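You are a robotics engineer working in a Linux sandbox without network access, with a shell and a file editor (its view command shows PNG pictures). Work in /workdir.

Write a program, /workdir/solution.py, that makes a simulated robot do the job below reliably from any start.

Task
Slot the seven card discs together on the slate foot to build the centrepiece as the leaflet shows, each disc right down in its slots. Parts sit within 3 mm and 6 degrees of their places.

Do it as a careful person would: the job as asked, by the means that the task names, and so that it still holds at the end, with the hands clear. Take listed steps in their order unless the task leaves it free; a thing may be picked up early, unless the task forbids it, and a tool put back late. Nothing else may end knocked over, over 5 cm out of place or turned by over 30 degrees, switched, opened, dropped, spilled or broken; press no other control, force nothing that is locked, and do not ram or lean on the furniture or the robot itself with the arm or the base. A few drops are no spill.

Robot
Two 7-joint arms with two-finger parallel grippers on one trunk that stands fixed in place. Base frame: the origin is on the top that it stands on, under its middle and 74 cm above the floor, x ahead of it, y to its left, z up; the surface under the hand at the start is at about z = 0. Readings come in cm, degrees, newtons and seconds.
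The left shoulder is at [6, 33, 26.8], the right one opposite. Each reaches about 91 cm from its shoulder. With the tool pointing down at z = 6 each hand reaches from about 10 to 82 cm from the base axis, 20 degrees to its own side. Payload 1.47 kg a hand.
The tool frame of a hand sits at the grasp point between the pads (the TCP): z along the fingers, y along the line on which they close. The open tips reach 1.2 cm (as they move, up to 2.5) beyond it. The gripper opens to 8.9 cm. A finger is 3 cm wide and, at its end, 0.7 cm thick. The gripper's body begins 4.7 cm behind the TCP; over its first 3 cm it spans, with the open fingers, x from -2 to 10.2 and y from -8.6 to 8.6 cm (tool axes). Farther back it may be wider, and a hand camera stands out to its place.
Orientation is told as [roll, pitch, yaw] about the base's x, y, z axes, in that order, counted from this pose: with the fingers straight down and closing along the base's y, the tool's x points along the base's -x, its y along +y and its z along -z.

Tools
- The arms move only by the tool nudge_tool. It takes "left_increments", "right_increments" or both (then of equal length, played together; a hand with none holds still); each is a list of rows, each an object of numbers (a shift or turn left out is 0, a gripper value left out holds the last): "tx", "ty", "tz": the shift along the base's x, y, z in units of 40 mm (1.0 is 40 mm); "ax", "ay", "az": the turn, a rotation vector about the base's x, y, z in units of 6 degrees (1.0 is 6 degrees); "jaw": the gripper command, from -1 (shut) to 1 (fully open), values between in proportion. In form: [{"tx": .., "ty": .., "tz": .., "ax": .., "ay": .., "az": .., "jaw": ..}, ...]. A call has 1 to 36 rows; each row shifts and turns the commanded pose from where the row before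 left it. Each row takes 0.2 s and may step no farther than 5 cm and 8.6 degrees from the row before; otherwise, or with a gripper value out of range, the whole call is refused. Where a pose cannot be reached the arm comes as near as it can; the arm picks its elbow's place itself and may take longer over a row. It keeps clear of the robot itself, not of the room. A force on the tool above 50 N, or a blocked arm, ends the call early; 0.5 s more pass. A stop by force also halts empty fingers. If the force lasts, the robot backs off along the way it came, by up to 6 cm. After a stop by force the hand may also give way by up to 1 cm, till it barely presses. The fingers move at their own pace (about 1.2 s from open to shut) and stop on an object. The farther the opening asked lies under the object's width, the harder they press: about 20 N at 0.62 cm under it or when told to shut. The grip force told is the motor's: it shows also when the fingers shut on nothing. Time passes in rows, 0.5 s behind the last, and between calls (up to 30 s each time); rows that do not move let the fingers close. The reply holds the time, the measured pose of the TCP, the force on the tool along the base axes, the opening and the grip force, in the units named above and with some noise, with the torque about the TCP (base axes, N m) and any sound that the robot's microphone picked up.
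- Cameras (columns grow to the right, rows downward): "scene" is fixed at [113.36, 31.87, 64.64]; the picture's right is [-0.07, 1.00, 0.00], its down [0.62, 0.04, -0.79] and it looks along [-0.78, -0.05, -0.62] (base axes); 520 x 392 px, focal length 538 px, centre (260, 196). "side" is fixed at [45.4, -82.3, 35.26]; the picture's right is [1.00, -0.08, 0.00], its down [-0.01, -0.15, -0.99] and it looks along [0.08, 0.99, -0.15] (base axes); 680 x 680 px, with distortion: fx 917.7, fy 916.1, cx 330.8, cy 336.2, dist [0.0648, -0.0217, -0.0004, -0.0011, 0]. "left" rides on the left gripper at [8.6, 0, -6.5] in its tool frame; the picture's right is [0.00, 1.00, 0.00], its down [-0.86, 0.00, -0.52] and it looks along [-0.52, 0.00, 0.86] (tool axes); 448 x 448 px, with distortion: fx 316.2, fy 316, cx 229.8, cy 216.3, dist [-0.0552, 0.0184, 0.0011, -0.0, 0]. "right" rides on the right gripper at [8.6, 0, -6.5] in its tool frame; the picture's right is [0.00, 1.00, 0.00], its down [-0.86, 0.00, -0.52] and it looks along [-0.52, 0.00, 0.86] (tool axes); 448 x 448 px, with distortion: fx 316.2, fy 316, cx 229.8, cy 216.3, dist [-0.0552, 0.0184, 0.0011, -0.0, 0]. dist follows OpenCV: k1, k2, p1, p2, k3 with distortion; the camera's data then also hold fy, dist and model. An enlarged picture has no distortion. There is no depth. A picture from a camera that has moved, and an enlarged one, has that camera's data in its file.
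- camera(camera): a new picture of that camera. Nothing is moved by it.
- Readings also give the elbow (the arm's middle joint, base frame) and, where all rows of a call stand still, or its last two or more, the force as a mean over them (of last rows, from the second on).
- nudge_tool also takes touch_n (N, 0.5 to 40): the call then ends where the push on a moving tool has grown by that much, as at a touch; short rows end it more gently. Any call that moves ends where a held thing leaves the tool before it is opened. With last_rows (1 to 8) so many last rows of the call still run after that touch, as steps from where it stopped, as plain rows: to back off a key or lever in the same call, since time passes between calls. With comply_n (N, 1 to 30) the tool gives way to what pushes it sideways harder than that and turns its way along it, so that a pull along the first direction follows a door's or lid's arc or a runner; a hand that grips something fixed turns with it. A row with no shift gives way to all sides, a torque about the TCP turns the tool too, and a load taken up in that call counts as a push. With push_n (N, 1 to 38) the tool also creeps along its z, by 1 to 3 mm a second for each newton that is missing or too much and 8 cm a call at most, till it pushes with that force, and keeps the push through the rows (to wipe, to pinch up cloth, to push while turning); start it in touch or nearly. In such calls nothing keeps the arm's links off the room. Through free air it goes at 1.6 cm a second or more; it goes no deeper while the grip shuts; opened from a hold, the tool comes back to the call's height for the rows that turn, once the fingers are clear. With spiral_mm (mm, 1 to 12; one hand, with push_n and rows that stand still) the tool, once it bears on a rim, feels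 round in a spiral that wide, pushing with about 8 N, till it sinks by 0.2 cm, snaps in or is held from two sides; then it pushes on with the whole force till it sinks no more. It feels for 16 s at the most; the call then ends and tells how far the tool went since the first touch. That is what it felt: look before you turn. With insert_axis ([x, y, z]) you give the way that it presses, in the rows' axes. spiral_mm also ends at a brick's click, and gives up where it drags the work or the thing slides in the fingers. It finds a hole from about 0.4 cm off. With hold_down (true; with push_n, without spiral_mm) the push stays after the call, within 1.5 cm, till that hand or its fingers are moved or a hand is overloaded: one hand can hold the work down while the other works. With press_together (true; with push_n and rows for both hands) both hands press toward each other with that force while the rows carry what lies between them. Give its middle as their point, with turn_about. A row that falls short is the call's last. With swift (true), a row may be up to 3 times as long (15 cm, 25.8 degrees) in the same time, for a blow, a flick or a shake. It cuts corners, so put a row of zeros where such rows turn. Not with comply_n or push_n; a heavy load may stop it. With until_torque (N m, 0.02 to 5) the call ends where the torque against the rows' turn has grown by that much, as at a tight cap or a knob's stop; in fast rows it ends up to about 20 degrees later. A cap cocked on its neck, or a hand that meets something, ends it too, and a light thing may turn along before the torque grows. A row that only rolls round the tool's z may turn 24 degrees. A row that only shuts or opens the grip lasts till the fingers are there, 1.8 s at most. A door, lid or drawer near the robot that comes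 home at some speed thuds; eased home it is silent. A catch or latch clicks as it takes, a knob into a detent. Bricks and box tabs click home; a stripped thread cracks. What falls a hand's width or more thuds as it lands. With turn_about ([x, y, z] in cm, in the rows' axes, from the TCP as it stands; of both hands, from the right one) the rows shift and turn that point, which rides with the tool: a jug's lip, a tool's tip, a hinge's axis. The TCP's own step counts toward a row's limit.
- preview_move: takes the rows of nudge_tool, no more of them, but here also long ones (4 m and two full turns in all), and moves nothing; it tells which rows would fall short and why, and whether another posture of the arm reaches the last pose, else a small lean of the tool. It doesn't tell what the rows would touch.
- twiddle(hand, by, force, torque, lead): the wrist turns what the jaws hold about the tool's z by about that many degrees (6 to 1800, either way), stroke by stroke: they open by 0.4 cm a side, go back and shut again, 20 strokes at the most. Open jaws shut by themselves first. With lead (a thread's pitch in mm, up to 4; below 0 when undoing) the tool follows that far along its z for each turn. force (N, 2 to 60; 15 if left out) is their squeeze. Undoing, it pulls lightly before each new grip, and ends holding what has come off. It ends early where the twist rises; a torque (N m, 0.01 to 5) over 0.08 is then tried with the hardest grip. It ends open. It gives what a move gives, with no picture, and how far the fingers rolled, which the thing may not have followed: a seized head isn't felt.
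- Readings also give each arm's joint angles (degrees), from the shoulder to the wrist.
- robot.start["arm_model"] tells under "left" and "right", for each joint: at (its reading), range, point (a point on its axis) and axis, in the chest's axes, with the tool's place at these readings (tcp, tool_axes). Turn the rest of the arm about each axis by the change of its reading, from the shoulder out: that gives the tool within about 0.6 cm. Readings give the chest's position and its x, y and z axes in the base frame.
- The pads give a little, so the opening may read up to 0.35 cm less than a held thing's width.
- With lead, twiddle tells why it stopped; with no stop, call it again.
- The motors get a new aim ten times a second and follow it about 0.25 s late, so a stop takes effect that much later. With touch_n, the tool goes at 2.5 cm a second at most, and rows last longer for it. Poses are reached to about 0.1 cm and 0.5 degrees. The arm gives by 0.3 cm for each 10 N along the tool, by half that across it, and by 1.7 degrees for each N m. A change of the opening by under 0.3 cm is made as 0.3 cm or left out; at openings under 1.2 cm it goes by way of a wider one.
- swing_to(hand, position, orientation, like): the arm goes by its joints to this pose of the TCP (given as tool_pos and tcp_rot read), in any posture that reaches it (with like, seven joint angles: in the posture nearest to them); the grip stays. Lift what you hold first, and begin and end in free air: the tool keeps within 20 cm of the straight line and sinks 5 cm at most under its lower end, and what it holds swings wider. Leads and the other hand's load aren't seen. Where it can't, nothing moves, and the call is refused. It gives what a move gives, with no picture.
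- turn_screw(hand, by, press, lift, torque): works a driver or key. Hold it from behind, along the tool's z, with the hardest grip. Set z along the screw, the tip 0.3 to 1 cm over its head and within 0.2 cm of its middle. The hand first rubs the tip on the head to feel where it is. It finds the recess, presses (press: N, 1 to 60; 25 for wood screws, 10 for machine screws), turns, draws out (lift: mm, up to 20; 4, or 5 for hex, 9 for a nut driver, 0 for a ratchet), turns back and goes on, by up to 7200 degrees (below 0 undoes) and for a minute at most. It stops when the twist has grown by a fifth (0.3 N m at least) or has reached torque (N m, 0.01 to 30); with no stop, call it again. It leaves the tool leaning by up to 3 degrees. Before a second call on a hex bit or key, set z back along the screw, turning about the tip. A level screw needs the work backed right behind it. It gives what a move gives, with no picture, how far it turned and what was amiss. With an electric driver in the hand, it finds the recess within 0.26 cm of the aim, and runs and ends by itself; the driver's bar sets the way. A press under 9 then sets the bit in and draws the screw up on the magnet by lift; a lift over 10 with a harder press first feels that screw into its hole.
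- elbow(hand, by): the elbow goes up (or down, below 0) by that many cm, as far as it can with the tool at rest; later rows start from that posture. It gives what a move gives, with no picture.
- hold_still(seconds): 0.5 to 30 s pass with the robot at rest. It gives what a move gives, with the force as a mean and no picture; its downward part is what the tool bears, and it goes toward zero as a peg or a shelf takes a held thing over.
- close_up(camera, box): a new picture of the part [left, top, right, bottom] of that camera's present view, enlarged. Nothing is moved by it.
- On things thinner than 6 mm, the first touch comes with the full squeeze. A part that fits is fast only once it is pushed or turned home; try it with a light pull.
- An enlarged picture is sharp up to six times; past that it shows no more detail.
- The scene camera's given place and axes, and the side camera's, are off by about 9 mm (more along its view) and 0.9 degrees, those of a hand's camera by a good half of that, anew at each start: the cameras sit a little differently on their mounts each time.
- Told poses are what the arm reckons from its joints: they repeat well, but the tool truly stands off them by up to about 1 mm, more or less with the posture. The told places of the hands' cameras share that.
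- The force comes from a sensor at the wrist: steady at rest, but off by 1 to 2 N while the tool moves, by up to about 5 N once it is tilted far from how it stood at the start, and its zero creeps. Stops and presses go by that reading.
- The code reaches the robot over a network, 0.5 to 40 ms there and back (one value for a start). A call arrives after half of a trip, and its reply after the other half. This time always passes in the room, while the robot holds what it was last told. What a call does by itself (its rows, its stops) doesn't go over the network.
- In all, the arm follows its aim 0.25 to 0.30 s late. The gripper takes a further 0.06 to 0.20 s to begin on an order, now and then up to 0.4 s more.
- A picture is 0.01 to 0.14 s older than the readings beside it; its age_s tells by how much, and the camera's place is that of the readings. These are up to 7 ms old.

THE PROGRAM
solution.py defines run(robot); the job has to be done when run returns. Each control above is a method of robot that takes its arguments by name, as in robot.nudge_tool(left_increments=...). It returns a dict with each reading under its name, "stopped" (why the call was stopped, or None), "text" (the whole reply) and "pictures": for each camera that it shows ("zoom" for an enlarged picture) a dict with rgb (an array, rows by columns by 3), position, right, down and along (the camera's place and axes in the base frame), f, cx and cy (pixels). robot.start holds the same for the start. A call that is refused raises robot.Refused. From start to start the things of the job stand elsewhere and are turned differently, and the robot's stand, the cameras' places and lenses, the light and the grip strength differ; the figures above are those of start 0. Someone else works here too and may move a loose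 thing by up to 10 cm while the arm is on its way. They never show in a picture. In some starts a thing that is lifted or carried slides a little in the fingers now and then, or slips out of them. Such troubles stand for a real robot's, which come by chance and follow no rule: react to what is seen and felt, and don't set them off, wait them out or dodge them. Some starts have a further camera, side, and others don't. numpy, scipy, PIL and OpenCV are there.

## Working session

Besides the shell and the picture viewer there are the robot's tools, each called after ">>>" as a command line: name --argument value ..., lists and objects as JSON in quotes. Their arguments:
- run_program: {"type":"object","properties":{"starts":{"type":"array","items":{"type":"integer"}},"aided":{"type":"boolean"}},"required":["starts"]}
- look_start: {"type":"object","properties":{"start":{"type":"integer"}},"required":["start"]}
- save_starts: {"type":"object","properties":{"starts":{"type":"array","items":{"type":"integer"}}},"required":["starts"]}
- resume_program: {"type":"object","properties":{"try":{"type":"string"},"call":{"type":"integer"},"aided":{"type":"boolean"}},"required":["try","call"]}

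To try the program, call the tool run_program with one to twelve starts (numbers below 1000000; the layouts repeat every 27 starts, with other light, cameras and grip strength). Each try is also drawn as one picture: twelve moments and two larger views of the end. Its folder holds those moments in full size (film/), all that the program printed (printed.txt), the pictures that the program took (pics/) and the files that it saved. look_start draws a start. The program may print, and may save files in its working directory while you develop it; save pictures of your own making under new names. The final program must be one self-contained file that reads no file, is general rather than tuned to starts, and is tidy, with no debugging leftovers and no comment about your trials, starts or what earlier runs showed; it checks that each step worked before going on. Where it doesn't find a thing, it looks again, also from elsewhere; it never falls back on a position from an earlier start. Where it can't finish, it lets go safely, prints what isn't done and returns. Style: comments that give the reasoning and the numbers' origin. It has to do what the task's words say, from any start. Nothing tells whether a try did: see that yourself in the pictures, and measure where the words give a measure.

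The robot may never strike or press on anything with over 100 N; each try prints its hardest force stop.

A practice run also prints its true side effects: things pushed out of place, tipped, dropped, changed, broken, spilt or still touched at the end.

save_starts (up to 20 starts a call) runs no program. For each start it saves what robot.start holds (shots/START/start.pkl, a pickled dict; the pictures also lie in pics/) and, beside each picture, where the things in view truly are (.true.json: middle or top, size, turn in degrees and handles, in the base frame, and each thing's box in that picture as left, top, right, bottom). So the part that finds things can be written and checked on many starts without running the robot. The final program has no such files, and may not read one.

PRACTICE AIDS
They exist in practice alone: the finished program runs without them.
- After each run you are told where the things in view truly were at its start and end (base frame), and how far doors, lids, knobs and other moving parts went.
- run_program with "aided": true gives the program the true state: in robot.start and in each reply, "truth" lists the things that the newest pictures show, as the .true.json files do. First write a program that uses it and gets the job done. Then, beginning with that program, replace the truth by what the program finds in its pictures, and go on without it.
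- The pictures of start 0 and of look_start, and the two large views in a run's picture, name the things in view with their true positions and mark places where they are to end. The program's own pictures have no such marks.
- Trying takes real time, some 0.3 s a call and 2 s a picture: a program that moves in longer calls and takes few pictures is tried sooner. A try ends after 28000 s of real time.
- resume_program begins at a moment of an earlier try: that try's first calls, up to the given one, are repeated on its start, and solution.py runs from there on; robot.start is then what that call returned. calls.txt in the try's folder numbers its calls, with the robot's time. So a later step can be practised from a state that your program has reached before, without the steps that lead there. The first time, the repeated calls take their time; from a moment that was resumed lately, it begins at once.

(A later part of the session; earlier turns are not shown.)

```bash
cd /workdir && cat src/f_body.py src/h_measure.py
```

```text
# ---------------------------------------------------------------- moving and looking

GAP = 1.8                       # the jaws' opening round a disc's faces: room for 7 mm of error each side
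RIM_GAP = 2 * RADIUS + 0.7      # and round its rim: little more, for the tips go forward as the jaws shut
WALL_MARGIN = 4.0               # a wall may stand right at the table's edge, which the pictures place to about 2
# One finger as the hand's camera sees it (tool y, and z from its tip), a little too large; it hides things.
FINGER = Plate([(-0.05, 0.1), (-0.05, -7), (3.8, -7), (2.4, -3.4), (1.6, -3.2), (1.6, -1.1), (0.8, -1.1), (0.8, 0.1)],
               3.4, 2.0)


def other(hand):
    return HANDS[hand == HANDS[0]]


def fingers(tool, opening):
    return [(FINGER, tool @ pose(y=side * opening / 2, z=tip_reach(opening), yaw=side * 90)) for side in (-1, 1)]


class Hold:
    """A disc in a hand; `place` is its pose in the tool's frame."""

    def __init__(self, hand, disc, place):
        self.hand, self.disc, self.place = hand, disc, place
        self.by_rim = bool(abs(place[1, 1]) < 0.5)
        self.width, self.opening = (2 * RADIUS, RIM_GAP) if self.by_rim else (THICK, GAP)

    def spin(self):
        """Of a disc held by its faces: the turn about the tool's y from the fingers' direction to its top."""
        return math.degrees(math.atan2(self.place[0, 2], self.place[2, 2]))

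    def squared(self):
        """The hold once the pads have pushed the disc to their middle and, if they meet its faces, flat."""
        x, _, z = self.place[:3, 3]
        if self.by_rim:
            return Hold(self.hand, self.disc, pose(y=-self.place[1, 3]) @ self.place)
        return Hold(self.hand, self.disc, pose(x, 0, z, spin=self.spin()))


class Body:
    """The robot: its readings, its moves and its cameras."""

    def __init__(self, robot, things):
        self.robot, self.things, self.readings = robot, things, dict(robot.start)
        self.arms = {hand: Arm(robot.start["arm_model"][hand], robot.start["chest position"]) for hand in HANDS}
        self.lenses = {name: View(picture) for name, picture in robot.start["pictures"].items()}
        self.mounts = {hand: inv(self.tool(hand)) @ self.lenses[hand].camera for hand in HANDS}
        self.camera_errors = {}     # from a hand camera's told pose to its true one, once measured
        self.table_tints = {}       # for each camera, the table's tint in each whole picture
        self.floor = 0.0            # the hands stay above this while a thing's place is unknown
        self.load = None            # the hold on the disc that is being carried
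        self.exits = {}             # for a hand that is at work, the pose to draw back to; None for straight up
        self.failed = []            # (hand, pose) of strokes and looks that came to nothing
        arms = np.vstack([self.spheres(hand) for hand in HANDS])
        # No wall stands where the arms are, nor where their shoulders turn.
        self.free = hull(circles(np.vstack([arms, *((*arm.shoulder, 13) for arm in self.arms.values())])))
        self.table = circles([(*arm.shoulder, 5) for arm in self.arms.values()])       # points that span what is known of it
        # The trunk's socket and the arms' columns; and with them the columns' flanges.
        self.posts = [upright(0, 0, 5, 5)] + [upright(*arm.shoulder[:2], 5, 20) for arm in self.arms.values()]
        self.bases = self.posts + [upright(*arm.shoulder[:2], 6.3, 1.3) for arm in self.arms.values()]
        cameras = [(*lens.camera[:3, 3], 4) for lens in self.lenses.values()]
        self.fixtures = np.vstack([TRUNK_BALLS, *(ball for ball in cameras if cdist([ball[:3]], arms[:, :3]).min() > 13)])

    def call(self, control, **arguments):
        """Use a control; every reply is checked for a disc that is no longer in the fingers."""
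        reply = getattr(self.robot, control)(**arguments)
        self.readings.update(reply)
        if self.load and not self.grips(self.load):
            load, self.load = self.load, None
            raise Astray(load.disc, (self.tool(load.hand) @ load.place)[:3, 3], "has slipped out of the fingers")
        return reply

    def tool(self, hand):
        T = pose(*self.readings[hand + "_tool_pos"])
        T[:3, :3] = Rotation.from_euler("xyz", self.readings[hand + "_tcp_rot"], degrees=True).as_matrix()
        return T @ DOWN

    def joints(self, hand):
        return np.array(self.readings[hand + "_joint angles"], float)

    def opening(self, hand):
        return self.readings[hand + "_gripper_width"]

    def spheres(self, hand, last_link=7):
        arm = self.arms[hand]
        return np.c_[arm.centres(self.joints(hand))[0], arm.radii][arm.link <= last_link]

    def known(self):
        return [thing for thing in self.things if thing.T is not None]

    def solids(self, without=None):
        return [solid for thing in self.known() for solid in thing.solids(without=without)]

    def hindrances(self, without=None):
        """What the fingers have to miss; the robot stops them 2 short of its own posts."""
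        return self.solids(without) + self.bases + grown(self.posts, 2.2)

    def plates(self, without=None):
        return [plate for thing in self.known() for plate in thing.plates(without)]

    def strays(self):
        return [plate for thing in self.known() if isinstance(thing, Stray) for plate in thing.plates()]

    # The jaws

    def jaws(self, hand, opening):
        self.call("nudge_tool", **{hand + "_increments": [{"jaw": 2 * opening / FULL_OPENING - 1}]})
        self.arms[hand].cover(max(opening, GAP))

    def grips(self, hold):
        """Whether the fingers press on something of the disc's size."""
        least, most = (hold.width - 0.35, hold.width + 0.2) if hold.by_rim else (THICK / 2, 2 * THICK)
        return least < self.opening(hold.hand) < most and self.readings[hold.hand + "_grip_force"] > 2

    def pinch(self, hold):
        """Shut the jaws on a disc; edge to edge they are only asked for their least step, 0.3, under its width."""
        self.jaws(hold.hand, hold.width - 0.3 if hold.by_rim else 0)
        if not self.grips(hold):
            self.call("hold_still", seconds=0.5)        # the gripper now and then begins late
        if not self.grips(hold):
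            print("   pinch", self.opening(hold.hand), self.readings[hold.hand + "_grip_force"])  #D
            self.jaws(hold.hand, hold.opening)
            raise Trouble(f"the fingers did not close on the {hold.disc.colour} disc")

    def let_go(self):
        load, self.load = self.load, None
        self.jaws(load.hand, load.opening)
        return load

    # Straight moves, close to the work

    def move(self, hand, T, step=2.5, rest=0, **options):
        """Go straight to T; returns why the move was stopped, if it was."""
        here = self.tool(hand)
        shift, turning = T[:3, 3] - here[:3, 3], rotvec(T @ inv(here))
        count = max(1, math.ceil(np.linalg.norm(shift) / step), math.ceil(np.linalg.norm(turning) / 6))
        row = dict(zip(("tx", "ty", "tz", "ax", "ay", "az"), (np.r_[shift / 4, turning / 6] / count).tolist()))
        rows = [row] * count + [{"tx": 0.0}] * rest
        stopped = self.call("nudge_tool", **{hand + "_increments": rows}, **options)["stopped"]
        if stopped and "on something outside" in stopped:
            raise Bump(f"the {hand} arm was stopped on its way: {stopped}")
        return stopped

    def lift(self, hand, rise, **options):
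        return self.move(hand, pose(z=rise) @ self.tool(hand), **options)

    def settle(self, hand, T, point):
        """Bring a point of the tool to where it is at T, as closely as the joints' friction lets it."""
        for _ in range(4):
            here = self.tool(hand)
            miss = carry(T, point) - carry(here, point)
            askew = apart(T, here) > 0.4
            if np.linalg.norm(miss[:2]) < 0.05 and abs(miss[2]) < 0.12 and not askew:
                break
            # A joint that comes unstuck overshoots, so a small miss is only made up in part.
            self.move(hand, T if askew or np.linalg.norm(miss) > 0.2 else pose(*0.6 * miss) @ here, rest=2)
        return np.linalg.norm(carry(T, point) - carry(self.tool(hand), point))

    def reach(self, hand, T, point):
        """Go to T with a light touch, where nothing should be in the way."""
        if self.move(hand, T, touch_n=5):
            raise Trouble(f"the {hand} hand touched something on its way")
        if self.settle(hand, T, point) > 0.25:
            raise NoWay(f"the {hand} arm falls short")

    def exit(self, hand):
        return above(self.tool(hand), self.solids()) if self.exits[hand] is None else self.exits[hand]

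    def withdraw(self):
        """Draw back any hand that is at work."""
        for hand in list(self.exits):
            far = self.exit(hand)
            if self.move(hand, far):        # a disc that has just been lost can end a move once more
                self.move(hand, far)
            del self.exits[hand]

    # Swings, through free air

    def planner(self, hand, alone=False):
        """alone: as if the other arm, apart from its column, had already made room, unless it is at work."""
        # Nor does a wall stand where a hand is meant to work, or where the leaflet's reader would sit.
        spots = [(*carry(thing.T, (0, -80, 0)), 20) if isinstance(thing, Leaflet) else (*where[:3, 3], 14)
                 for thing in self.known() if not isinstance(thing, Stray) for where, _ in thing.solids()]
        table = shrunk(self.table, WALL_MARGIN, np.mean([arm.shoulder[:2] for arm in self.arms.values()], 0))
        area = ConvexHull(np.vstack([self.free, table, circles(spots)]))
        spheres = self.spheres(other(hand), 1 if alone and other(hand) not in self.exits else 7)
        if other(hand) in self.exits:
            back = (self.exit(other(hand)) - self.tool(other(hand)))[:3, 3]
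            spheres = np.vstack([spheres, spheres[self.arms[other(hand)].link >= 4] + (*back, 0)])
        # A disc is carried low, so that it would not fall far; an empty hand keeps farther off.
        comfort = 3 if self.load and self.load.hand == hand else 5
        return Planner(self.arms[hand], self.solids(), np.vstack([self.fixtures, spheres]), area, self.floor, comfort,
                       [there for used, there in self.failed if used == hand])

    def swing(self, hand, goal):
        """Go to a posture by a clear way; the way is planned anew wherever the arm did otherwise."""
        arm, refused, way = self.arms[hand], [], []
        for _ in range(14):
            way = way or self.planner(hand).way(self.joints(hand), goal, refused)
            q = way.pop(0)
            T = arm.tool(q)
            orientation = Rotation.from_matrix((T @ DOWN)[:3, :3]).as_euler("xyz", degrees=True)
            try:
                stopped = self.call("swing_to", hand=hand, position=T[:3, 3].tolist(),
                                    orientation=orientation.tolist(), like=q.tolist())["stopped"]
            except self.robot.Refused:
                refused, way = refused + [q], []
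                if sum(np.array_equal(q, goal) for q in refused) > 2:
                    break
                continue
            if stopped and "left the tool" not in stopped:
                raise Bump(f"the {hand} arm was stopped on its way: {stopped}")
            if not way and not stopped:
                return
            if stopped or np.abs(self.joints(hand) - q).max() > 8:
                way = []
        raise NoWay(f"the {hand} arm found no way")

    def make_room(self, hand, postures):
        """Move the other arm aside if it is close to any of these postures."""
        idle, arm = self.arms[other(hand)], self.arms[hand]
        used, radii = arm.centres(postures).reshape(-1, 3), np.tile(arm.radii, len(postures))
        movable = idle.link >= 2

        def crowding(q):
            gaps = (cdist(idle.centres(q)[0, movable], used) - radii).min(1) - idle.radii[movable]
            wanted = np.where(idle.link[movable] > 2, 10, 5)
            return np.max(np.maximum(wanted - gaps, 0) ** 2 / 2 + 20 * np.maximum(2.5 - gaps, 0))

        now = self.joints(other(hand))
        if crowding(now) < 3 or other(hand) in self.exits:
            return
        # Resting postures, with the hand high and pointing down.  While the upper arm stands about upright,
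        # joints 1 and 3 can turn against each other, which swings the shoulder's bulge out of the way.
        rests = np.array([(idle.mirror * bearing - twisted, back, twisted, 85 - back, 0, 95, 0)
                          for bearing in range(-105, 106, 15) for back in (-5, -20) for twisted in range(-90, 91, 30)], float)
        rests = rests[np.all((rests > idle.low + 10) & (rests < idle.high - 10), axis=1)]
        planner = self.planner(other(hand))
        costs = planner.risk(rests) + [crowding(q) + planner.overhang(np.linspace(now, q, 7)).max(initial=0) for q in rests]
        costs += np.abs(rests[:, 2]) / 45 + np.abs(rests - now)[:, :6].max(1) / 60
        for best in np.argsort(costs)[:4]:
            if costs[best] < crowding(now):
                with contextlib.suppress(NoWay):
                    return self.swing(other(hand), rests[best])

    def go(self, hand, posture, then=()):
        """Swing to a posture, with room for the postures that are to follow it."""
        self.make_room(hand, np.vstack([np.linspace(self.joints(hand), posture, 6), *then]))
        self.swing(hand, posture)

    def begin(self, hand, stroke, then=()):
        """Swing to the top of a stroke."""
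        if stroke.cost == np.inf:
            raise NoWay(f"the {hand} hand cannot work there")
        self.go(hand, stroke.at_far, [stroke.at_work, *then])
        self.exits[hand] = None

    def visit(self, choices, near=None):
        """Go to the handiest of several (penalty, hand, pose); returns that hand."""
        planners, options = {hand: self.planner(hand, alone=True) for hand in HANDS}, []
        for penalty, hand, T in sorted(choices, key=lambda choice: choice[0]):
            if len(options) >= 3 and penalty > options[2][0]:
                break
            cost, q = planners[hand].posture(T, self.joints(hand) if near is None else near)
            if cost < np.inf:
                options.append((penalty + cost + planners[hand].discredit(T), hand, q))
                options.sort(key=lambda option: option[0])
        for _, hand, q in options[:3]:
            try:
                self.go(hand, q)
                return hand
            except NoWay:
                pass
        raise NoWay("no hand can get to a place to look from")

    # Pictures

    def look(self, camera, points=None, still=False):
        """A picture of the present view, enlarged to just take in these points."""
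        lens, box = self.lenses[camera], None
        if camera in HANDS:
            if not still:
                self.call("hold_still", seconds=0.5)        # the arm trails its aim, the picture the readings
            lens.camera = self.tool(camera) @ self.mounts[camera]
        if points is not None:
            pixels = lens.project(points)
            low, high = np.clip([pixels.min(0) - 10, pixels.max(0) + 10], 0, lens.size)
            if np.all(high - low > 20) and np.all(high - low < 0.9 * lens.size):
                box = [*np.floor(low).astype(int).tolist(), *np.ceil(high).astype(int).tolist()]
        if box:
            view = View(self.call("close_up", camera=camera, box=box)["pictures"]["zoom"])
        else:
            view = View(self.call("camera", camera=camera)["pictures"][camera])
        if camera in HANDS:
            view.camera = view.camera @ self.camera_errors.get(camera, np.eye(4))
            view.in_front = fingers(self.tool(camera), self.opening(camera))
        standing = [self.spheres(hand, 4 if hand == camera else 7) for hand in HANDS]
        view.blank(np.vstack([TRUNK_BALLS, *standing]), grown(self.bases, 0.6))
        # Colours are judged against the table's, which only whole pictures show enough of.
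        seen = self.table_tints.setdefault(camera, [])
        if not box:
            seen.append(table_tint(view))
        view.balance = np.median(seen or [table_tint(view)], 0)
        if not box:
            self.table = hull(np.vstack([self.table, table_spots(view)]))
        return view


# ---------------------------------------------------------------- measuring things

def viewpoint(target, yaw, height, back=0.0, aside=0.0, slant=0.0):
    """A tool pose over a target, drawn back to its camera's side and slanted that way about the target."""
    return pose(*target, yaw, -slant) @ pose(-back, aside, height) @ DOWN


def around(T, margin):
    """Points round the disc at T."""
    return corners(grown([(T, DISC_SOLID)], margin))


def facing(view, T):
    """From 1 or -1 for a camera square to one or the other face of the disc at T, to 0 for one that sees it edge-on."""
    return unit(carry(inv(T), view.camera[:3, 3]))[1]


def locate(thing, T, views, spread, others=()):
    """Fit a thing's place on the table (x, y, z, yaw) to pictures, from T on; returns it and the fit."""
    T = pose(z=-T[2, 3]) @ T
    others = [*others, *((part.plate, T @ part.place) for part in thing.screens)]
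    fit = Fit(views, lambda x: thing.laid_out(T @ pose(*x)), spread, others).search().search(0.25).refine()
    debug("locate " + thing.name, fit, T @ pose(*fit.x))  #D
    return T @ pose(*fit.x), fit


def free_fit(plate, T, views, spread, others=(), reaches=(7, 5, 4, 3, 2, 2), search=False):
    """Fit one plate, free in all six ways; returns its pose and the fit."""
    fit = Fit(views, lambda x: [(plate, T @ twist(x))], spread, others)
    if search:
        fit.search().search(0.25)
    return T @ twist(fit.refine(reaches).x), fit


def loose_fit(plate, T, views, others=()):
    """Fit a disc whose pose is known roughly and whose spin not at all: first its rim, then its slots."""
    T, _ = free_fit(BLANK, T, views, (0.7, 0.7, 0.7, 10, 0.01, 10), others, search=True)
    spins, fits = np.arange(0, 360, 4), []
    tallies = np.array([Fit(views, lambda x: [(plate, T @ pose(spin=spin + x[0]))], [2], others).refine([4]).tally()
                        for spin in spins])
    for _ in range(4):
        spin = spins[np.argmax(tallies)]
        tallies[np.abs(wrap(spins - spin)) < 10] = tallies.min()
        fits.append(free_fit(plate, T @ pose(spin=spin), views, (0.2, 0.2, 0.2, 2, 2, 2), others))
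    print("   spins", [(round(angles(inv(T) @ found)[1]), int(fit.tally())) for found, fit in fits])  #D
    return max(fits, key=lambda found: found[1].tally())


def misfits(view, T, others):
    """How badly the disc at T fits each kind of card, by its tint and by its slots; None if it hardly shows."""
    eye, side = view.camera[:3, 3], facing(view, T)
    # Spots on its upper part that miss the slots and the gold disc's heart.
    points = carry(T, [(x, np.sign(side) * THICK / 2, z) for x in np.linspace(-2.8, 2.8, 15) for z in np.linspace(-1, 2, 7)
                       if 1.7 < math.hypot(x, z) < 3.0 and (z < 1.5 or abs(x) < 1.5)])
    points = points[view.inside(view.project(points))]
    for plate, where in others + view.in_front:
        points = points[~plate.hides(carry(inv(where), eye), carry(inv(where), points))]
    if len(points) < 8 or abs(side) < 0.15:
        return None
    columns, rows = np.rint(view.project(points)).astype(int).T
    seen = np.median(balanced(view)[rows, columns], 0)
    tallies = {colour: free_fit(DISC[colour], T, [view], (0.2, 0.1, 0.1, 0.5, 3, 1), others)[1].tally() for colour in CARDS}
    print("   card", seen, [round(float(unlikeness(seen, c))) for c in CARDS], [int(tallies[c]) for c in CARDS])  #D
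    return {colour: unlikeness(seen, colour) - tallies[colour] / 2 for colour in CARDS}


def in_fingers(view, hold, tool):
    """The hold as the hand's own picture shows it, or as it was if the disc cannot be made out.

    A disc that is held by its faces shows edge-on, which only tells where its plane is.
    """
    plate, T = hold.disc.plate, tool @ hold.place
    if hold.by_rim:
        found, fit = free_fit(plate, T, [view], (0.1, 0.1, 0.1, 2, 2, 2))
        if fit.support() < 0.8 or fit.slot_support() < 0.55:
            found, fit = loose_fit(plate, T, [view])
            found = min((found @ same for same in symmetries(hold.disc.colour)), key=lambda alike: apart(alike, T))
        # Its middle can only be midway between the pads, which are 3 wide.
        if fit.slot_support() < 0.55 or np.any(np.abs(inv(tool) @ found)[:2, 3] > (1.5, 0.3)):
            return hold
    else:
        fit = Fit([view], lambda x: [(plate, T @ pose(y=x[0]))], [0.15]).search().refine()
        found = T @ pose(y=fit.x[0])
    debug("in fingers", fit, inv(tool) @ found)  #D
    return Hold(hold.hand, hold.disc, inv(tool) @ found) if fit.support() > 0.55 else hold


def in_plane(view, hold, tool, others):
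    """The hold as a picture of the disc's face shows it, or None; its spin stays as it was unless the slots show.

    Its weight may have slid it down by as much as the fingers overlap it, and turned it a little.
    """
    T, others, found = tool @ hold.place, others + fingers(tool, THICK), []
    for sunk in np.arange(0, 2.6, 0.8):
        start = pose(*sunk * (T[2, 1] * T[:3, 1] - (0, 0, 1))) @ T
        fit = Fit([view], lambda x, start=start: [(BLANK, start @ pose(x[0], 0, x[1]))], (0.9, 0.9), others).search().refine()
        found.append((fit.support(), fit.parts(fit.x)[0][1]))
    share, T = max(found, key=lambda entry: entry[0])
    print("   in plane", (inv(tool) @ T)[:3, 3], np.round([f[0] for f in found], 2))  #D
    if share < 0.55:
        return None
    found = []
    for spin in range(-20, 21, 4):
        fit = Fit([view], lambda x, spin=spin: [(hold.disc.plate, T @ pose(x[0], 0, x[1], spin=spin + x[2]))],
                  (0.05, 0.05, 2), others).refine((4, 3, 2, 2))
        found.append((fit.slot_support(), fit.parts(fit.x)[0][1]))
    share, spun = max(found, key=lambda entry: entry[0])
    print("   in plane slots", (inv(tool) @ spun)[:3, 3], np.round(angles(inv(tool) @ spun), 1), np.round([f[0] for f in found], 2))  #D
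    return Hold(hold.hand, hold.disc, inv(tool) @ (spun if share > 0.55 else T))
```

```bash
cd /workdir && cat src/i_holds.py; sed -n 1,250p src/j_job.py
```

```text
# ---------------------------------------------------------------- ways to hold a disc

REACH = 2.7             # from the TCP to a held disc's middle: the tips, 2.4 on, then stay above the discs below
DEPTH = 0.8             # how far the tips go past a disc's plane to take it by its rim, unless they touch first
STANDOFF = 4.5          # this far back the tips are still 1.2 off the rim
HANDOVER = 50           # what passing a disc to the other hand costs, against awkward postures
SPINS = [pose(spin=spin) @ pose(yaw=flip) for spin in range(0, 360, 15) for flip in (0, 180)]
# Shallower holds leave room for things nearby, or for the other hand.
BY_FACES = [(0, pose(z=REACH)), (6, pose(z=REACH + 0.8)), (12, pose(z=REACH + 1.6))]
# Leaning by about 40 degrees, a disc that is held by its rim shows only its edge to the hand's camera.
BY_RIM = [(10 + abs(lean) / 3 + 20 * (lean > 20) + 10 * (DEPTH - depth),
           pose(z=tip_reach(2 * RADIUS) - depth, spin=lean) @ pose(lean=90))
          for depth, lean in itertools.product((DEPTH, 0.45), range(-45, 46, 15))]
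SHIFTS = (3, 6, 10)     # the longest gets a disc from the middle of a rack's board right off it
OVERLAP = 1.4           # a disc is leant this far over an edge: the fingers, 1.5 each side of its middle, then miss the edge


def with_disc(hold):
    """Spheres that cover a hand and the rim of the disc that it holds."""
    return np.vstack([hand_balls(hold.width), np.insert(carry(hold.place, ring(RADIUS - 0.1, 66)), 3, 0.17, axis=1)])


def tilt(tool):
    """How far the fingers are from pointing straight down."""
    return math.degrees(math.acos(np.clip(-tool[2, 2], -1, 1)))


def levelled(T):
    """A disc's pose, laid exactly flat if the pictures cannot tell it from that."""
    axis = np.cross(T[:3, 1], (0, 0, np.sign(T[2, 1])))
    if T[2, 1] ** 2 < 0.5 or np.linalg.norm(axis) > math.sin(math.radians(4)):
        return T
    return pose(*T[:3, 3]) @ twist(np.r_[0, 0, 0, np.degrees(axis)]) @ pose(*-T[:3, 3]) @ T


def grips(T, solids):
    """The (penalty, place) of all holds on the disc at T that come from above and close on nothing else."""
    # The spins count from the disc's level diameter, often the only one whose two ends are both free.
    level = pose(spin=-math.degrees(math.atan2(T[2, 0], T[2, 2])))
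    for kind, shut in ((BY_FACES, hand_balls(THICK)), (BY_RIM, hand_balls(2 * RADIUS))):
        for (penalty, place), spin in itertools.product(kind, SPINS):
            tool = T @ inv(place @ spin @ level)
            if tilt(tool) < 62 and room([tool], shut, solids) > 0.05:
                yield penalty + tilt(tool) / 3, place @ spin @ level


def proppings(T, ledges):
    """Ways to lean the disc that lies flat at T on a ledge: (penalty, the tool's poses from the pinch on)."""
    reach = tip_reach(2 * RADIUS)
    for ledge, flip in itertools.product(ledges, (0, 180)):
        slope = math.degrees(math.asin(ledge[2, 3] / (2 * RADIUS - OVERLAP)))
        end = pose(z=0.3) @ ledge @ pose(spin=slope) @ pose(RADIUS - OVERLAP, 0, reach, flip) @ DOWN
        before = pose(*(OVERLAP + 0.5) * ledge[:3, 0]) @ end
        # The way is just above the table, or else over the discs in the racks.
        for turned, rise in itertools.product((0, -30, 30, -60, 60, -90, 90), (0, RACK_DISC_Z + RADIUS + 1)):
            start = viewpoint((*T[:2, 3], 0), angles(ledge)[0] + flip + turned, reach + 0.3)
            path = [start, pose(z=rise) @ start, pose(z=rise) @ before, before, end] if rise else [start, before, end]
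            yield math.dist(start[:3, 3], before[:3, 3]) + abs(turned) / 5 + 5 * rise, path


def shiftings(T, solids, cramp):
    """Some ways to shift the disc at T with shut fingertips: (penalty, whether they press, the tool at first, its way).

    They either press on its face and drag it, or else come down beside it and shove its rim.
    """
    normal, tips = T[:3, 1] * np.sign(T[2, 1]), np.array([ball for ball in hand_balls(0) if ball[3] < 0.5])
    outline = np.insert(ring(RADIUS - 0.2, 36), 3, 0.0, axis=1)
    for bearing, length in itertools.product(range(0, 360, 15), SHIFTS):
        (ahead, aside), steps = pose(yaw=bearing)[:3, :2].T, np.arange(0.5, length, 0.5)
        squeeze = max(-room([pose(*step * ahead[:2], 0.3) @ T for step in steps], outline, solids), 0)
        cramps = np.array([cramp(T[:2, 3] + step * ahead[:2]) for step in steps])
        # It must not be worse off than now.  What stands in its way may be pushed along, so such a way has to be short.
        if cramps[-1] > max(cramps[0], 25) or (squeeze > 0.1 and length > SHIFTS[0]):
            continue
        for _ in range(400):
            lean, presses = max(RANDOM.uniform(-15, 70), 0), bool(normal[2] > 0.6 and RANDOM.random() < 0.5)
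            tool = twist([0, 0, 0, *lean * unit(RANDOM.normal(size=2)), 0]) @ viewpoint((0, 0, 0), RANDOM.uniform(0, 360), 0)
            down = normal if presses else np.array([0.0, 0.0, 1.0])
            ends = carry(tool, tips[:, :3]) - tips[:, 3:] * down
            tip = ends[ends @ down < np.min(ends @ down) + 0.1].mean(0)
            spot = T[:3, :3] @ RANDOM.choice(ring(RADIUS - presses, 24))
            # Off its middle line the disc turns aside; and pressing fingers slip over it by a third of the way or more.
            gone = (min(0.7 * length, RADIUS - spot @ ahead) if presses else length) * (1 - abs(spot @ aside) / RADIUS)
            penalty = np.interp(gone, steps, cramps) + 4 * (SHIFTS[-1] - gone) + 200 * squeeze + lean / 3
            if presses:
                yield penalty, True, pose(*T[:3, 3] + spot - tip + (0, 0, 1)) @ tool, length * ahead
            elif spot @ ahead < 0.5:
                yield penalty, False, pose(*T[:3, 3] + spot - tip - 2.5 * ahead - (0, 0, 0.6)) @ tool, (length + 1) * ahead


class Routes:
    """What it takes to get a disc from a hold into a free seat, directly or by way of the other hand."""

    def __init__(self, body, tower):
        self.body, self.tower = body, tower
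        self.planners = {hand: body.planner(hand, alone=True) for hand in HANDS}
        self.seatings, self.offerings, self.costs = {}, {}, {}

    def seating(self, hold):
        """The best (cost, stroke, seat, turn of the disc into itself) that needs no other hand."""
        found = [(np.inf, None, None, None)]
        for seat, same in itertools.product(self.tower.free_seats(), symmetries(hold.disc.colour)):
            work = self.tower.T @ seat @ inv(hold.place @ same)
            # Leaning by more, the fingers would come down on the discs below.
            if tilt(work) < 36 and not hold.by_rim:
                stroke = self.planners[hold.hand].stroke(work, GAP, self.body.hindrances())
                found.append((stroke.cost + tilt(work) / 3, stroke, seat, same))
        return min(found, key=lambda entry: entry[0])

    def direct(self, hand, disc, spin):
        """The cost of seating from a hold by the faces, reckoned once for each 15 degrees of spin."""
        key = hand, round(spin / 15) * 15 % 360
        if key not in self.seatings:
            self.seatings[key] = self.seating(Hold(hand, disc, pose(z=REACH, spin=key[1])))[0]
        return self.seatings[key]

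    def offers(self, hold):
        """The (penalty, hold) with which the other hand can take the disc over, the two hands keeping apart."""
        middle, normal = hold.place[:3, 3], hold.place[:3, 1] * (1 if hold.place[1:3, 1].sum() > 0 else -1)
        key = *np.rint(middle * 5), *np.rint(normal * 20)
        if key not in self.offerings:
            plane = pose(*middle)
            plane[:3, :3] = Rotation.align_vectors([normal], [(0, 1, 0)])[0].as_matrix()
            giver, taker = hand_balls(hold.opening), hand_balls(GAP)
            # The robot wants 2 between its palms; the fingers need only miss each other.
            margins = np.where(np.add.outer(giver[:, 3], taker[:, 3]) > 2.5, 2.0, 0.2) + np.add.outer(giver[:, 3], taker[:, 3])
            self.offerings[key] = []
            for spin in SPINS:
                for penalty, place in BY_FACES:
                    tool = plane @ inv(place @ spin)
                    if np.all(cdist(giver[:, :3], carry(tool, taker[:, :3])) > margins):
                        self.offerings[key].append((penalty, inv(tool)))
                        break
        return [(penalty, Hold(other(hold.hand), hold.disc, to_taker @ hold.place))
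                for penalty, to_taker in self.offerings[key]]

    def cost(self, hold, handovers=2):
        key = hold.hand, handovers, *np.rint(hold.place[:3, 1:] * (10, 10, 2)).ravel()
        if key not in self.costs:
            cost = np.inf if hold.by_rim else self.direct(hold.hand, hold.disc, hold.spin())
            self.costs[key] = min(cost, self.indirect(hold, handovers)) if handovers and cost > HANDOVER else cost
        return self.costs[key]

    def indirect(self, hold, handovers=2):
        """The cost of the best route that begins with a handover."""
        return HANDOVER + min((more + self.cost(then, handovers - 1) for more, then in self.offers(hold)), default=np.inf)

    def passes_on(self, hold):
        return self.cost(hold) < self.cost(hold, 0)

    def meeting(self, load):
        """Where a disc can best change hands: the taker's hold, and each arm's postures there and drawn back."""
        offers = [(penalty + self.cost(hold, 1), hold) for penalty, hold in self.offers(load)]
        least = min((value for value, _ in offers), default=np.inf)
        if least == np.inf:
            raise NoWay("neither hand can seat the disc")
        offers = [offer for offer in offers if offer[0] < least + 20]
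        hands, arms = (load.hand, other(load.hand)), self.body.arms
        # Between the things and the columns there is surely table to fall on.
        anchors = [thing.T[:2, 3] for thing in self.body.known() if isinstance(thing, (Tower, Rack))]
        anchors += [arm.shoulder[:2] for arm in arms.values()]
        across = unit(arms[hands[1]].shoulder - arms[hands[0]].shoulder)
        rough = []
        for R in Rotation.from_quat(RANDOM.normal(size=(5000, 4))).as_matrix():
            value, hold = offers[RANDOM.integers(len(offers))]
            T = pose(*RANDOM.dirichlet(np.full(len(anchors), 0.7)) @ anchors, RANDOM.uniform(16, 36))
            T[:3, :3] = R
            tools = [T @ inv(each.place) for each in (load, hold)]
            if max(map(tilt, tools)) < 95 and (tools[0] - tools[1])[:3, 2] @ across > 0.5 and abs(T[1, 3]) < 20:
                value += T[2, 3] / 4
                for hand, tool in zip(hands, tools):
                    value += arms[hand].strain(arms[hand].postures(tool)).min(initial=np.inf) if value < np.inf else 0
                cramped = room(tools, np.array([*PALM_BALLS, LOAD_BALL]), self.planners[load.hand].solids) < 3
                rough.append((value + 1000 * cramped, hold, tools))
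        found = [(np.inf, None, None)]
        for value, hold, tools in sorted(rough, key=lambda entry: entry[0])[:60]:
            postures = []
            for hand, tool in zip(hands, tools):
                cost, there = self.planners[hand].posture(tool)
                more, back = self.planners[hand].posture(tool @ pose(z=-12), there) if cost < np.inf else (np.inf, None)
                value, postures = value + cost + more, postures + [(there, back)]
            if value < np.inf:
                a, b = (arms[hand] for hand in hands)
                gaps = cdist(a.centres(postures[0][0])[0], b.centres(postures[1][0])[0]) - np.add.outer(a.radii, b.radii)
                gap = gaps[np.minimum.outer(a.link, b.link) < 7].min()
                found.append((value + max(6 - gap, 0) ** 2 if gap > 2.5 else np.inf, hold, postures))
        value, hold, postures = min(found, key=lambda entry: entry[0])
        print("   meeting", round(value, 1), len(offers), round(least, 1), len(rough), sum(f[0] < np.inf for f in found))  #D
        if value == np.inf:
            raise NoWay("the hands find no place to pass the disc on")
        return hold, postures


# ---------------------------------------------------------------- the job

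HOVER = 3.0                     # a disc waits this far above its seat; its rim meets those below at 2.1 to 2.4
HOME = 0.5                      # from here down it is past the necks of its own slots, at 0.74, the last that can hold it up
MOUTHS = (0, 0, -2.7)           # midway between the mouths of a disc's lower slots
# Views for measuring a hand's camera: turn, height, shift aside.  Turning about the tool's axis
# shows where the camera is; shifting shows how it is turned.
ROUND = ((-80, 12, 0), (-40, 22, 8), (0, 11, 0), (40, 22, -8), (80, 12, 0))
LOOKOUT = 38.0                  # TCP height for overviews: above the leaflet with room to spare
STALLS = 4                      # after so many failures with one hold, the disc is set down and taken anew
SETBACKS = 60                   # so many steps may fail before the job is given up


class Job:
    def __init__(self, robot):
        self.tower, self.racks, self.leaflet = Tower(), [Rack(4), Rack(3)], Leaflet()
        self.body = Body(robot, [self.tower, self.leaflet, *self.racks])
        self.lost = list(self.body.things)      # things to look for before any other move
        self.glances = []           # whole pictures taken since anything was last missed
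        self.looks = {}             # for each disc in a rack, how badly it fits each kind of card
        self.trying = None          # (hand, pose) of the stroke that the present step has chosen
        self.stalls = 0             # steps that have failed with the present disc in the fingers

    # Finding the foot, the racks and the leaflet

    def free_places(self, thing, last):
        """Where a thing may stand: near where it last did, or else anywhere in the arms' reach."""
        step = 10 if thing is self.leaflet else 15
        if last is not None:
            # Things get moved by up to 10 cm; the rest is for the cameras' errors.
            places = places_in(last[:2, 3] - 18, last[:2, 3] + 18, 1.5, angles(last)[0] + np.arange(-60, 61, step))
        elif thing is self.leaflet:
            places = places_in((-40, -80), (90, 80), 2.0, np.arange(0, 360, step))
        else:
            places = places_in((-30, -80), (86, 80), 1.5, np.arange(0, 180, step))
        return places[distance(np.insert(places[:, :2], 2, 1, axis=1), self.sure_solids()) > 2.5]

    def sure_solids(self):
        return [solid for thing in self.body.known() if thing not in self.lost for solid in thing.solids()]

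    def free_hands(self):
        """The hands whose cameras no disc covers."""
        load = self.body.load
        return [hand for hand in HANDS if not (load and load.by_rim and load.hand == hand)]

    def overlook(self, thing, T, earlier):
        """Take a hand's camera to where it sees a place well, a rack's discs by their faces, but not as earlier views did."""
        choices = []
        for hand, more, back in itertools.product(self.free_hands(), range(0, 360, 30), (4, 12, 22)):
            penalty, height = abs(back - 12) / 2, LOOKOUT
            if thing is self.leaflet:
                penalty, height, back = abs(wrap(more - 90)) / 10, LOOKOUT + 7, back + 10
            elif thing in self.racks:
                penalty += (0, 2, 12, 30)[abs(int(wrap(more - 90, 180))) // 30]
            tool = viewpoint((*T[:2, 3], 0), angles(T)[0] + more, height, back)
            eye = carry(tool, self.body.mounts[hand][:3, 3])
            penalty += sum(max(20 - math.dist(eye, view.camera[:3, 3]), 0) for view in earlier)
            choices.append((penalty + self.reluctance(hand), hand, tool))
        return self.body.visit(choices)

    def reluctance(self, hand):
        """A hand whose camera has been measured sees more truly than the other."""
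        return 12 * (hand not in self.body.camera_errors)

    def confirm(self, thing, hand, T):
        """Whether the thing's edges are there, in an enlarged picture; if so it is placed by them."""
        view = self.body.look(hand, corners(grown(thing.solids(T), 2.5)), still=True)
        # The colours tell little of how the round foot is turned.
        fits = []
        for more in sorted(range(-160, 181, 20), key=abs) if thing is self.tower else (0,):
            fits.append(locate(thing, T @ pose(yaw=more), [view], (2, 2, 1, 12), self.body.strays()))
            if fits[-1][1].support() > 0.8:
                break
        found, fit = max(fits, key=lambda entry: entry[1].support())
        print("   parts", [round(fit.support(part=i), 2) for i in range(len(thing.parts))])  #D
        # Each disc has to be there, or the long rack could pass for the short one.
        whole = thing is self.tower or all(fit.support(part=i) > 0.45 for i in range(1, len(thing.parts)))
        # Two small fins could fit other edges by chance; the many edges of a row or a pile of discs cannot.
        if not whole or fit.support() < (0.7 if thing is self.tower and not thing.discs() else 0.5):
            return False
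        if distance(np.array([where[:3, 3] for where, _ in thing.solids(found)]), self.sure_solids()).min() < 1:
            return False
        thing.T = found
        for disc in thing.discs() if thing in self.racks else ():
            self.note_card(view, thing, disc)
        thing.T = pose(z=-found[2, 3]) @ found
        return True

    def find(self, thing):
        """Look where the pictures so far suggest; a look in vain counts against that place next time."""
        body, refuted, earlier = self.body, [], []
        for attempt in range(10):
            places = self.free_places(thing, thing.T if attempt < 3 else None)
            middle = np.mean([known.T[:2, 3] for known in body.known()] or [(30, 0)], 0)
            (score, T), (second, _) = likeliest(thing, self.glances, places, 2, middle, refuted)
            print("find", thing.name, attempt, round(score, 2), round(second, 2), T[:2, 3], round(angles(T)[0]))  #D
            if thing is self.leaflet and score > 0.4 and second < 0.7 * score:
                thing.T = T
                return True
            try:
                hand = self.overlook(thing, T, earlier)
            except NoWay:
                refuted.append(T)
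                continue
            earlier.append(body.look(hand))
            self.glances.append(Glance(earlier[-1]))
            if thing is not self.leaflet:
                near = places[np.hypot(*(places[:, :2] - T[:2, 3]).T) < 20]
                (score, seen), = likeliest(thing, self.glances[-1:], near, refuted=refuted)
                print("   seen", round(score, 2), seen[:2, 3], round(angles(seen)[0]))  #D
                if score > 0.15 and self.confirm(thing, hand, seen):
                    return True
                refuted += [T, seen] if math.dist(T[:2, 3], seen[:2, 3]) > 2 else [T]
        return False

    def survey(self):
        """Find the things that stand on the table, with the hands above all of them."""
        body = self.body
        standing = [thing for thing in self.lost if not isinstance(thing, Stray)]
        for hand in HANDS:
            # Straight up first: a hand may be beside the leaflet.
            if body.tool(hand)[2, 3] < LOOKOUT - 1:
                body.lift(hand, LOOKOUT - body.tool(hand)[2, 3], touch_n=15)
            if body.opening(hand) > RIM_GAP:
                body.jaws(hand, GAP)
        body.floor = LEAFLET_TOP
        self.glances = [Glance(body.look(camera, still=True)) for camera in ("scene", *self.free_hands())]
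        for thing in standing:
            if not self.find(thing):
                if thing is not self.leaflet:
                    raise Trouble(f"the {thing.name} was not found")
                print("The leaflet was not seen anywhere near the work.")
            self.lost.remove(thing)
        body.floor = 0.0
        self.sort_cards()

    # Telling the discs apart

    def note_card(self, view, rack, disc):
        """Add what a picture shows of a disc's colour and slots."""
        seen = misfits(view, rack.T @ disc.place, rack.plates(disc))
        self.looks[disc] = self.looks.get(disc, []) + [seen] * bool(seen)

    def sort_cards(self):
        """Share out, as they fit best, the colours that the leaflet lists and that are still in the racks."""
        racked, wanted = [disc for rack in self.racks for disc in rack.discs()], list(LEVELS)
        taken = [disc for thing in self.body.things if thing not in self.racks for disc in thing.discs()]
        for disc in taken + ([self.body.load.disc] if self.body.load else []):
            wanted.remove(disc.colour)
        costs = [[sum(seen[colour] for seen in self.looks[disc]) for colour in wanted] for disc in racked]
        for i, k in zip(*linear_sum_assignment(np.reshape(costs, (len(racked), len(wanted))))):
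            racked[i].colour, racked[i].plate = wanted[k], DISC[wanted[k]]

    # Finding a disc that has got loose

    def regard(self, T, hands, points, earlier=(), without=None, near=None):
        """A hand's picture of the face of the disc at T, enlarged to the points, from another side than the earlier ones."""
        body, choices = self.body, []
        others = [(plate, inv(where)) for plate, where in body.plates(without) if math.dist(where[:2, 3], T[:2, 3]) < 30]
        outline, normal = carry(T, ring(RADIUS - 0.3, 12)), T[:3, 1]
        bearing = math.degrees(math.atan2(normal[1], normal[0]))
        # Over a disc that the other hand is at, there is only room farther off and aslant.
        stances = list(itertools.product([5], (16, 28, 40), (0, 25, 45)) if body.exits else
                       itertools.product((0, 5, 10), (0, 7, 14), [0]))
        for hand in hands:
            arm = body.spheres(other(hand))[:-1 if body.exits else 0]
            for more, (back, up, slant) in itertools.product(range(0, 360, 30), stances):
                tool = viewpoint(T[:3, 3], bearing + more, max(14, 18 - T[2, 3]) + up, back, slant=slant)
                eye = carry(tool, body.mounts[hand][:3, 3])
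                hiders = others + [(plate, inv(where)) for plate, where in fingers(tool, body.opening(hand))]
                hidden = np.any([plate.hides(carry(to, eye), carry(to, outline)) for plate, to in hiders], 0)
                sight = np.linspace(outline, eye, 20)
                hidden |= np.any(np.linalg.norm(sight[..., None, :] - arm[:, :3], axis=3) < arm[:, 3], (0, 2))
                ray = unit(eye - T[:3, 3])
                alike = sum(max(ray @ unit(view.camera[:3, 3] - T[:3, 3]) - 0.8, 0) for view in earlier)
                edge_on = max((0.7 if body.exits else 0.5) - abs(ray @ normal), 0)
                penalty = up / 2 + 30 * hidden.mean() + 80 * edge_on + 120 * alike
                choices.append((penalty + 2 * self.reluctance(hand), hand, tool))
        hand = body.visit(choices, near)
        return hand, body.look(hand, points)

    def seek(self, stray):
        """Look for a loose disc where it was lost, then farther and farther round that place."""
        body, (disc,) = self.body, stray.parts
        stray.T, traces, refuted = None, [], []
        things, solids = body.known(), body.solids() + body.bases
        spots = [(0, 0)] * 2 + [xy for radius in (18, 38) for xy in ring(radius, radius // 4)[:, ::2]]
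        for spot in spots:
            if np.any(spot) and outside(stray.near[:2] + spot, ConvexHull(body.table)) > 5:
                continue
            try:
                hand = self.overlook(stray, pose(*stray.near[:2] + spot), [trace.view for trace in traces])
            except NoWay:
                continue
            traces.append(Trace(body.look(hand), disc.colour, things, body.table))
            score, T = likeliest_disc(traces, solids, stray.near, refuted)
            print("seek", spot, round(score, 2), T[:3, 3], T[:3, 1])  #D
            debug_trace(traces[-1], T)  #D
            hands, views, tried = HANDS, [], []
            # Two closer pictures from different sides fix its pose; more are taken if its edges do not fit yet.
            while score > 0.06 and len(tried) < 4:
                tried.append(T)
                try:
                    hand, view = self.regard(T, hands, around(T, 4.5), views)
                except NoWay:
                    break
                hands, traces = [hand], traces + [Trace(view, disc.colour, things, body.table)]
                score, T = likeliest_disc(traces[-len(tried) - 1:], solids, stray.near, refuted)
                views = [view for view in views + [view] if view.inside(view.project(around(T, 0))).mean() > 0.6][-3:]
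                print("   closer", round(score, 2), T[:3, 3], T[:3, 1])  #D
                debug_trace(traces[-1], T)  #D
                if len(views) > 1:
                    found, fit = loose_fit(disc.plate, T, views, body.plates())
                    debug("stray", fit, found, (found[:3, 1], round(fit.slot_support(), 2)))  #D
                    # Seen edge-on, a disc would fit any two straight lines.
                    faced = max(abs(facing(view, found)) for view in views) > 0.25
                    if faced and fit.support() > 0.62 and fit.least_support() > 0.45 and fit.slot_support() > 0.55:
                        stray.T, stray.near = found, found[:3, 3]
                        return self.account_for(stray)
            refuted += tried
        raise Trouble(f"the {stray.name} was not found")

    def account_for(self, stray):
        """A disc that has come to rest in a seat where it belongs is left there."""
        (disc,), tower = stray.parts, self.tower
        self.lost.remove(stray)
        for seat in tower.free_seats() if disc.colour == LEVELS[len(tower.discs())] else ():
            if seated(disc, inv(tower.T @ seat) @ stray.T):
                self.body.things.remove(stray)
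                return tower.put_on(disc, seat)

    # Measuring a hand's camera

    def calibrate(self, hand):
        """Measure how a hand's camera really sits, from views of the tower or, if that is out of reach, of a rack."""
        body = self.body
        if hand in body.camera_errors:
            return
        planner, views = body.planner(hand, alone=True), []

        def stance(thing, yaw, height, aside, back=0):
            return viewpoint((*thing.T[:2, 3], thing.top()), yaw, height, back, aside)

        def effort(thing, ahead):
            costs = [planner.posture(stance(thing, ahead + more, height, aside))[0] for more, height, aside in ROUND]
            return np.minimum(costs, 100).sum() + (0 if thing is self.tower else 150 - 10 * len(thing.discs()))

        rounds = [(effort(self.tower, ahead), self.tower, ahead) for ahead in range(0, 360, 20)]
```

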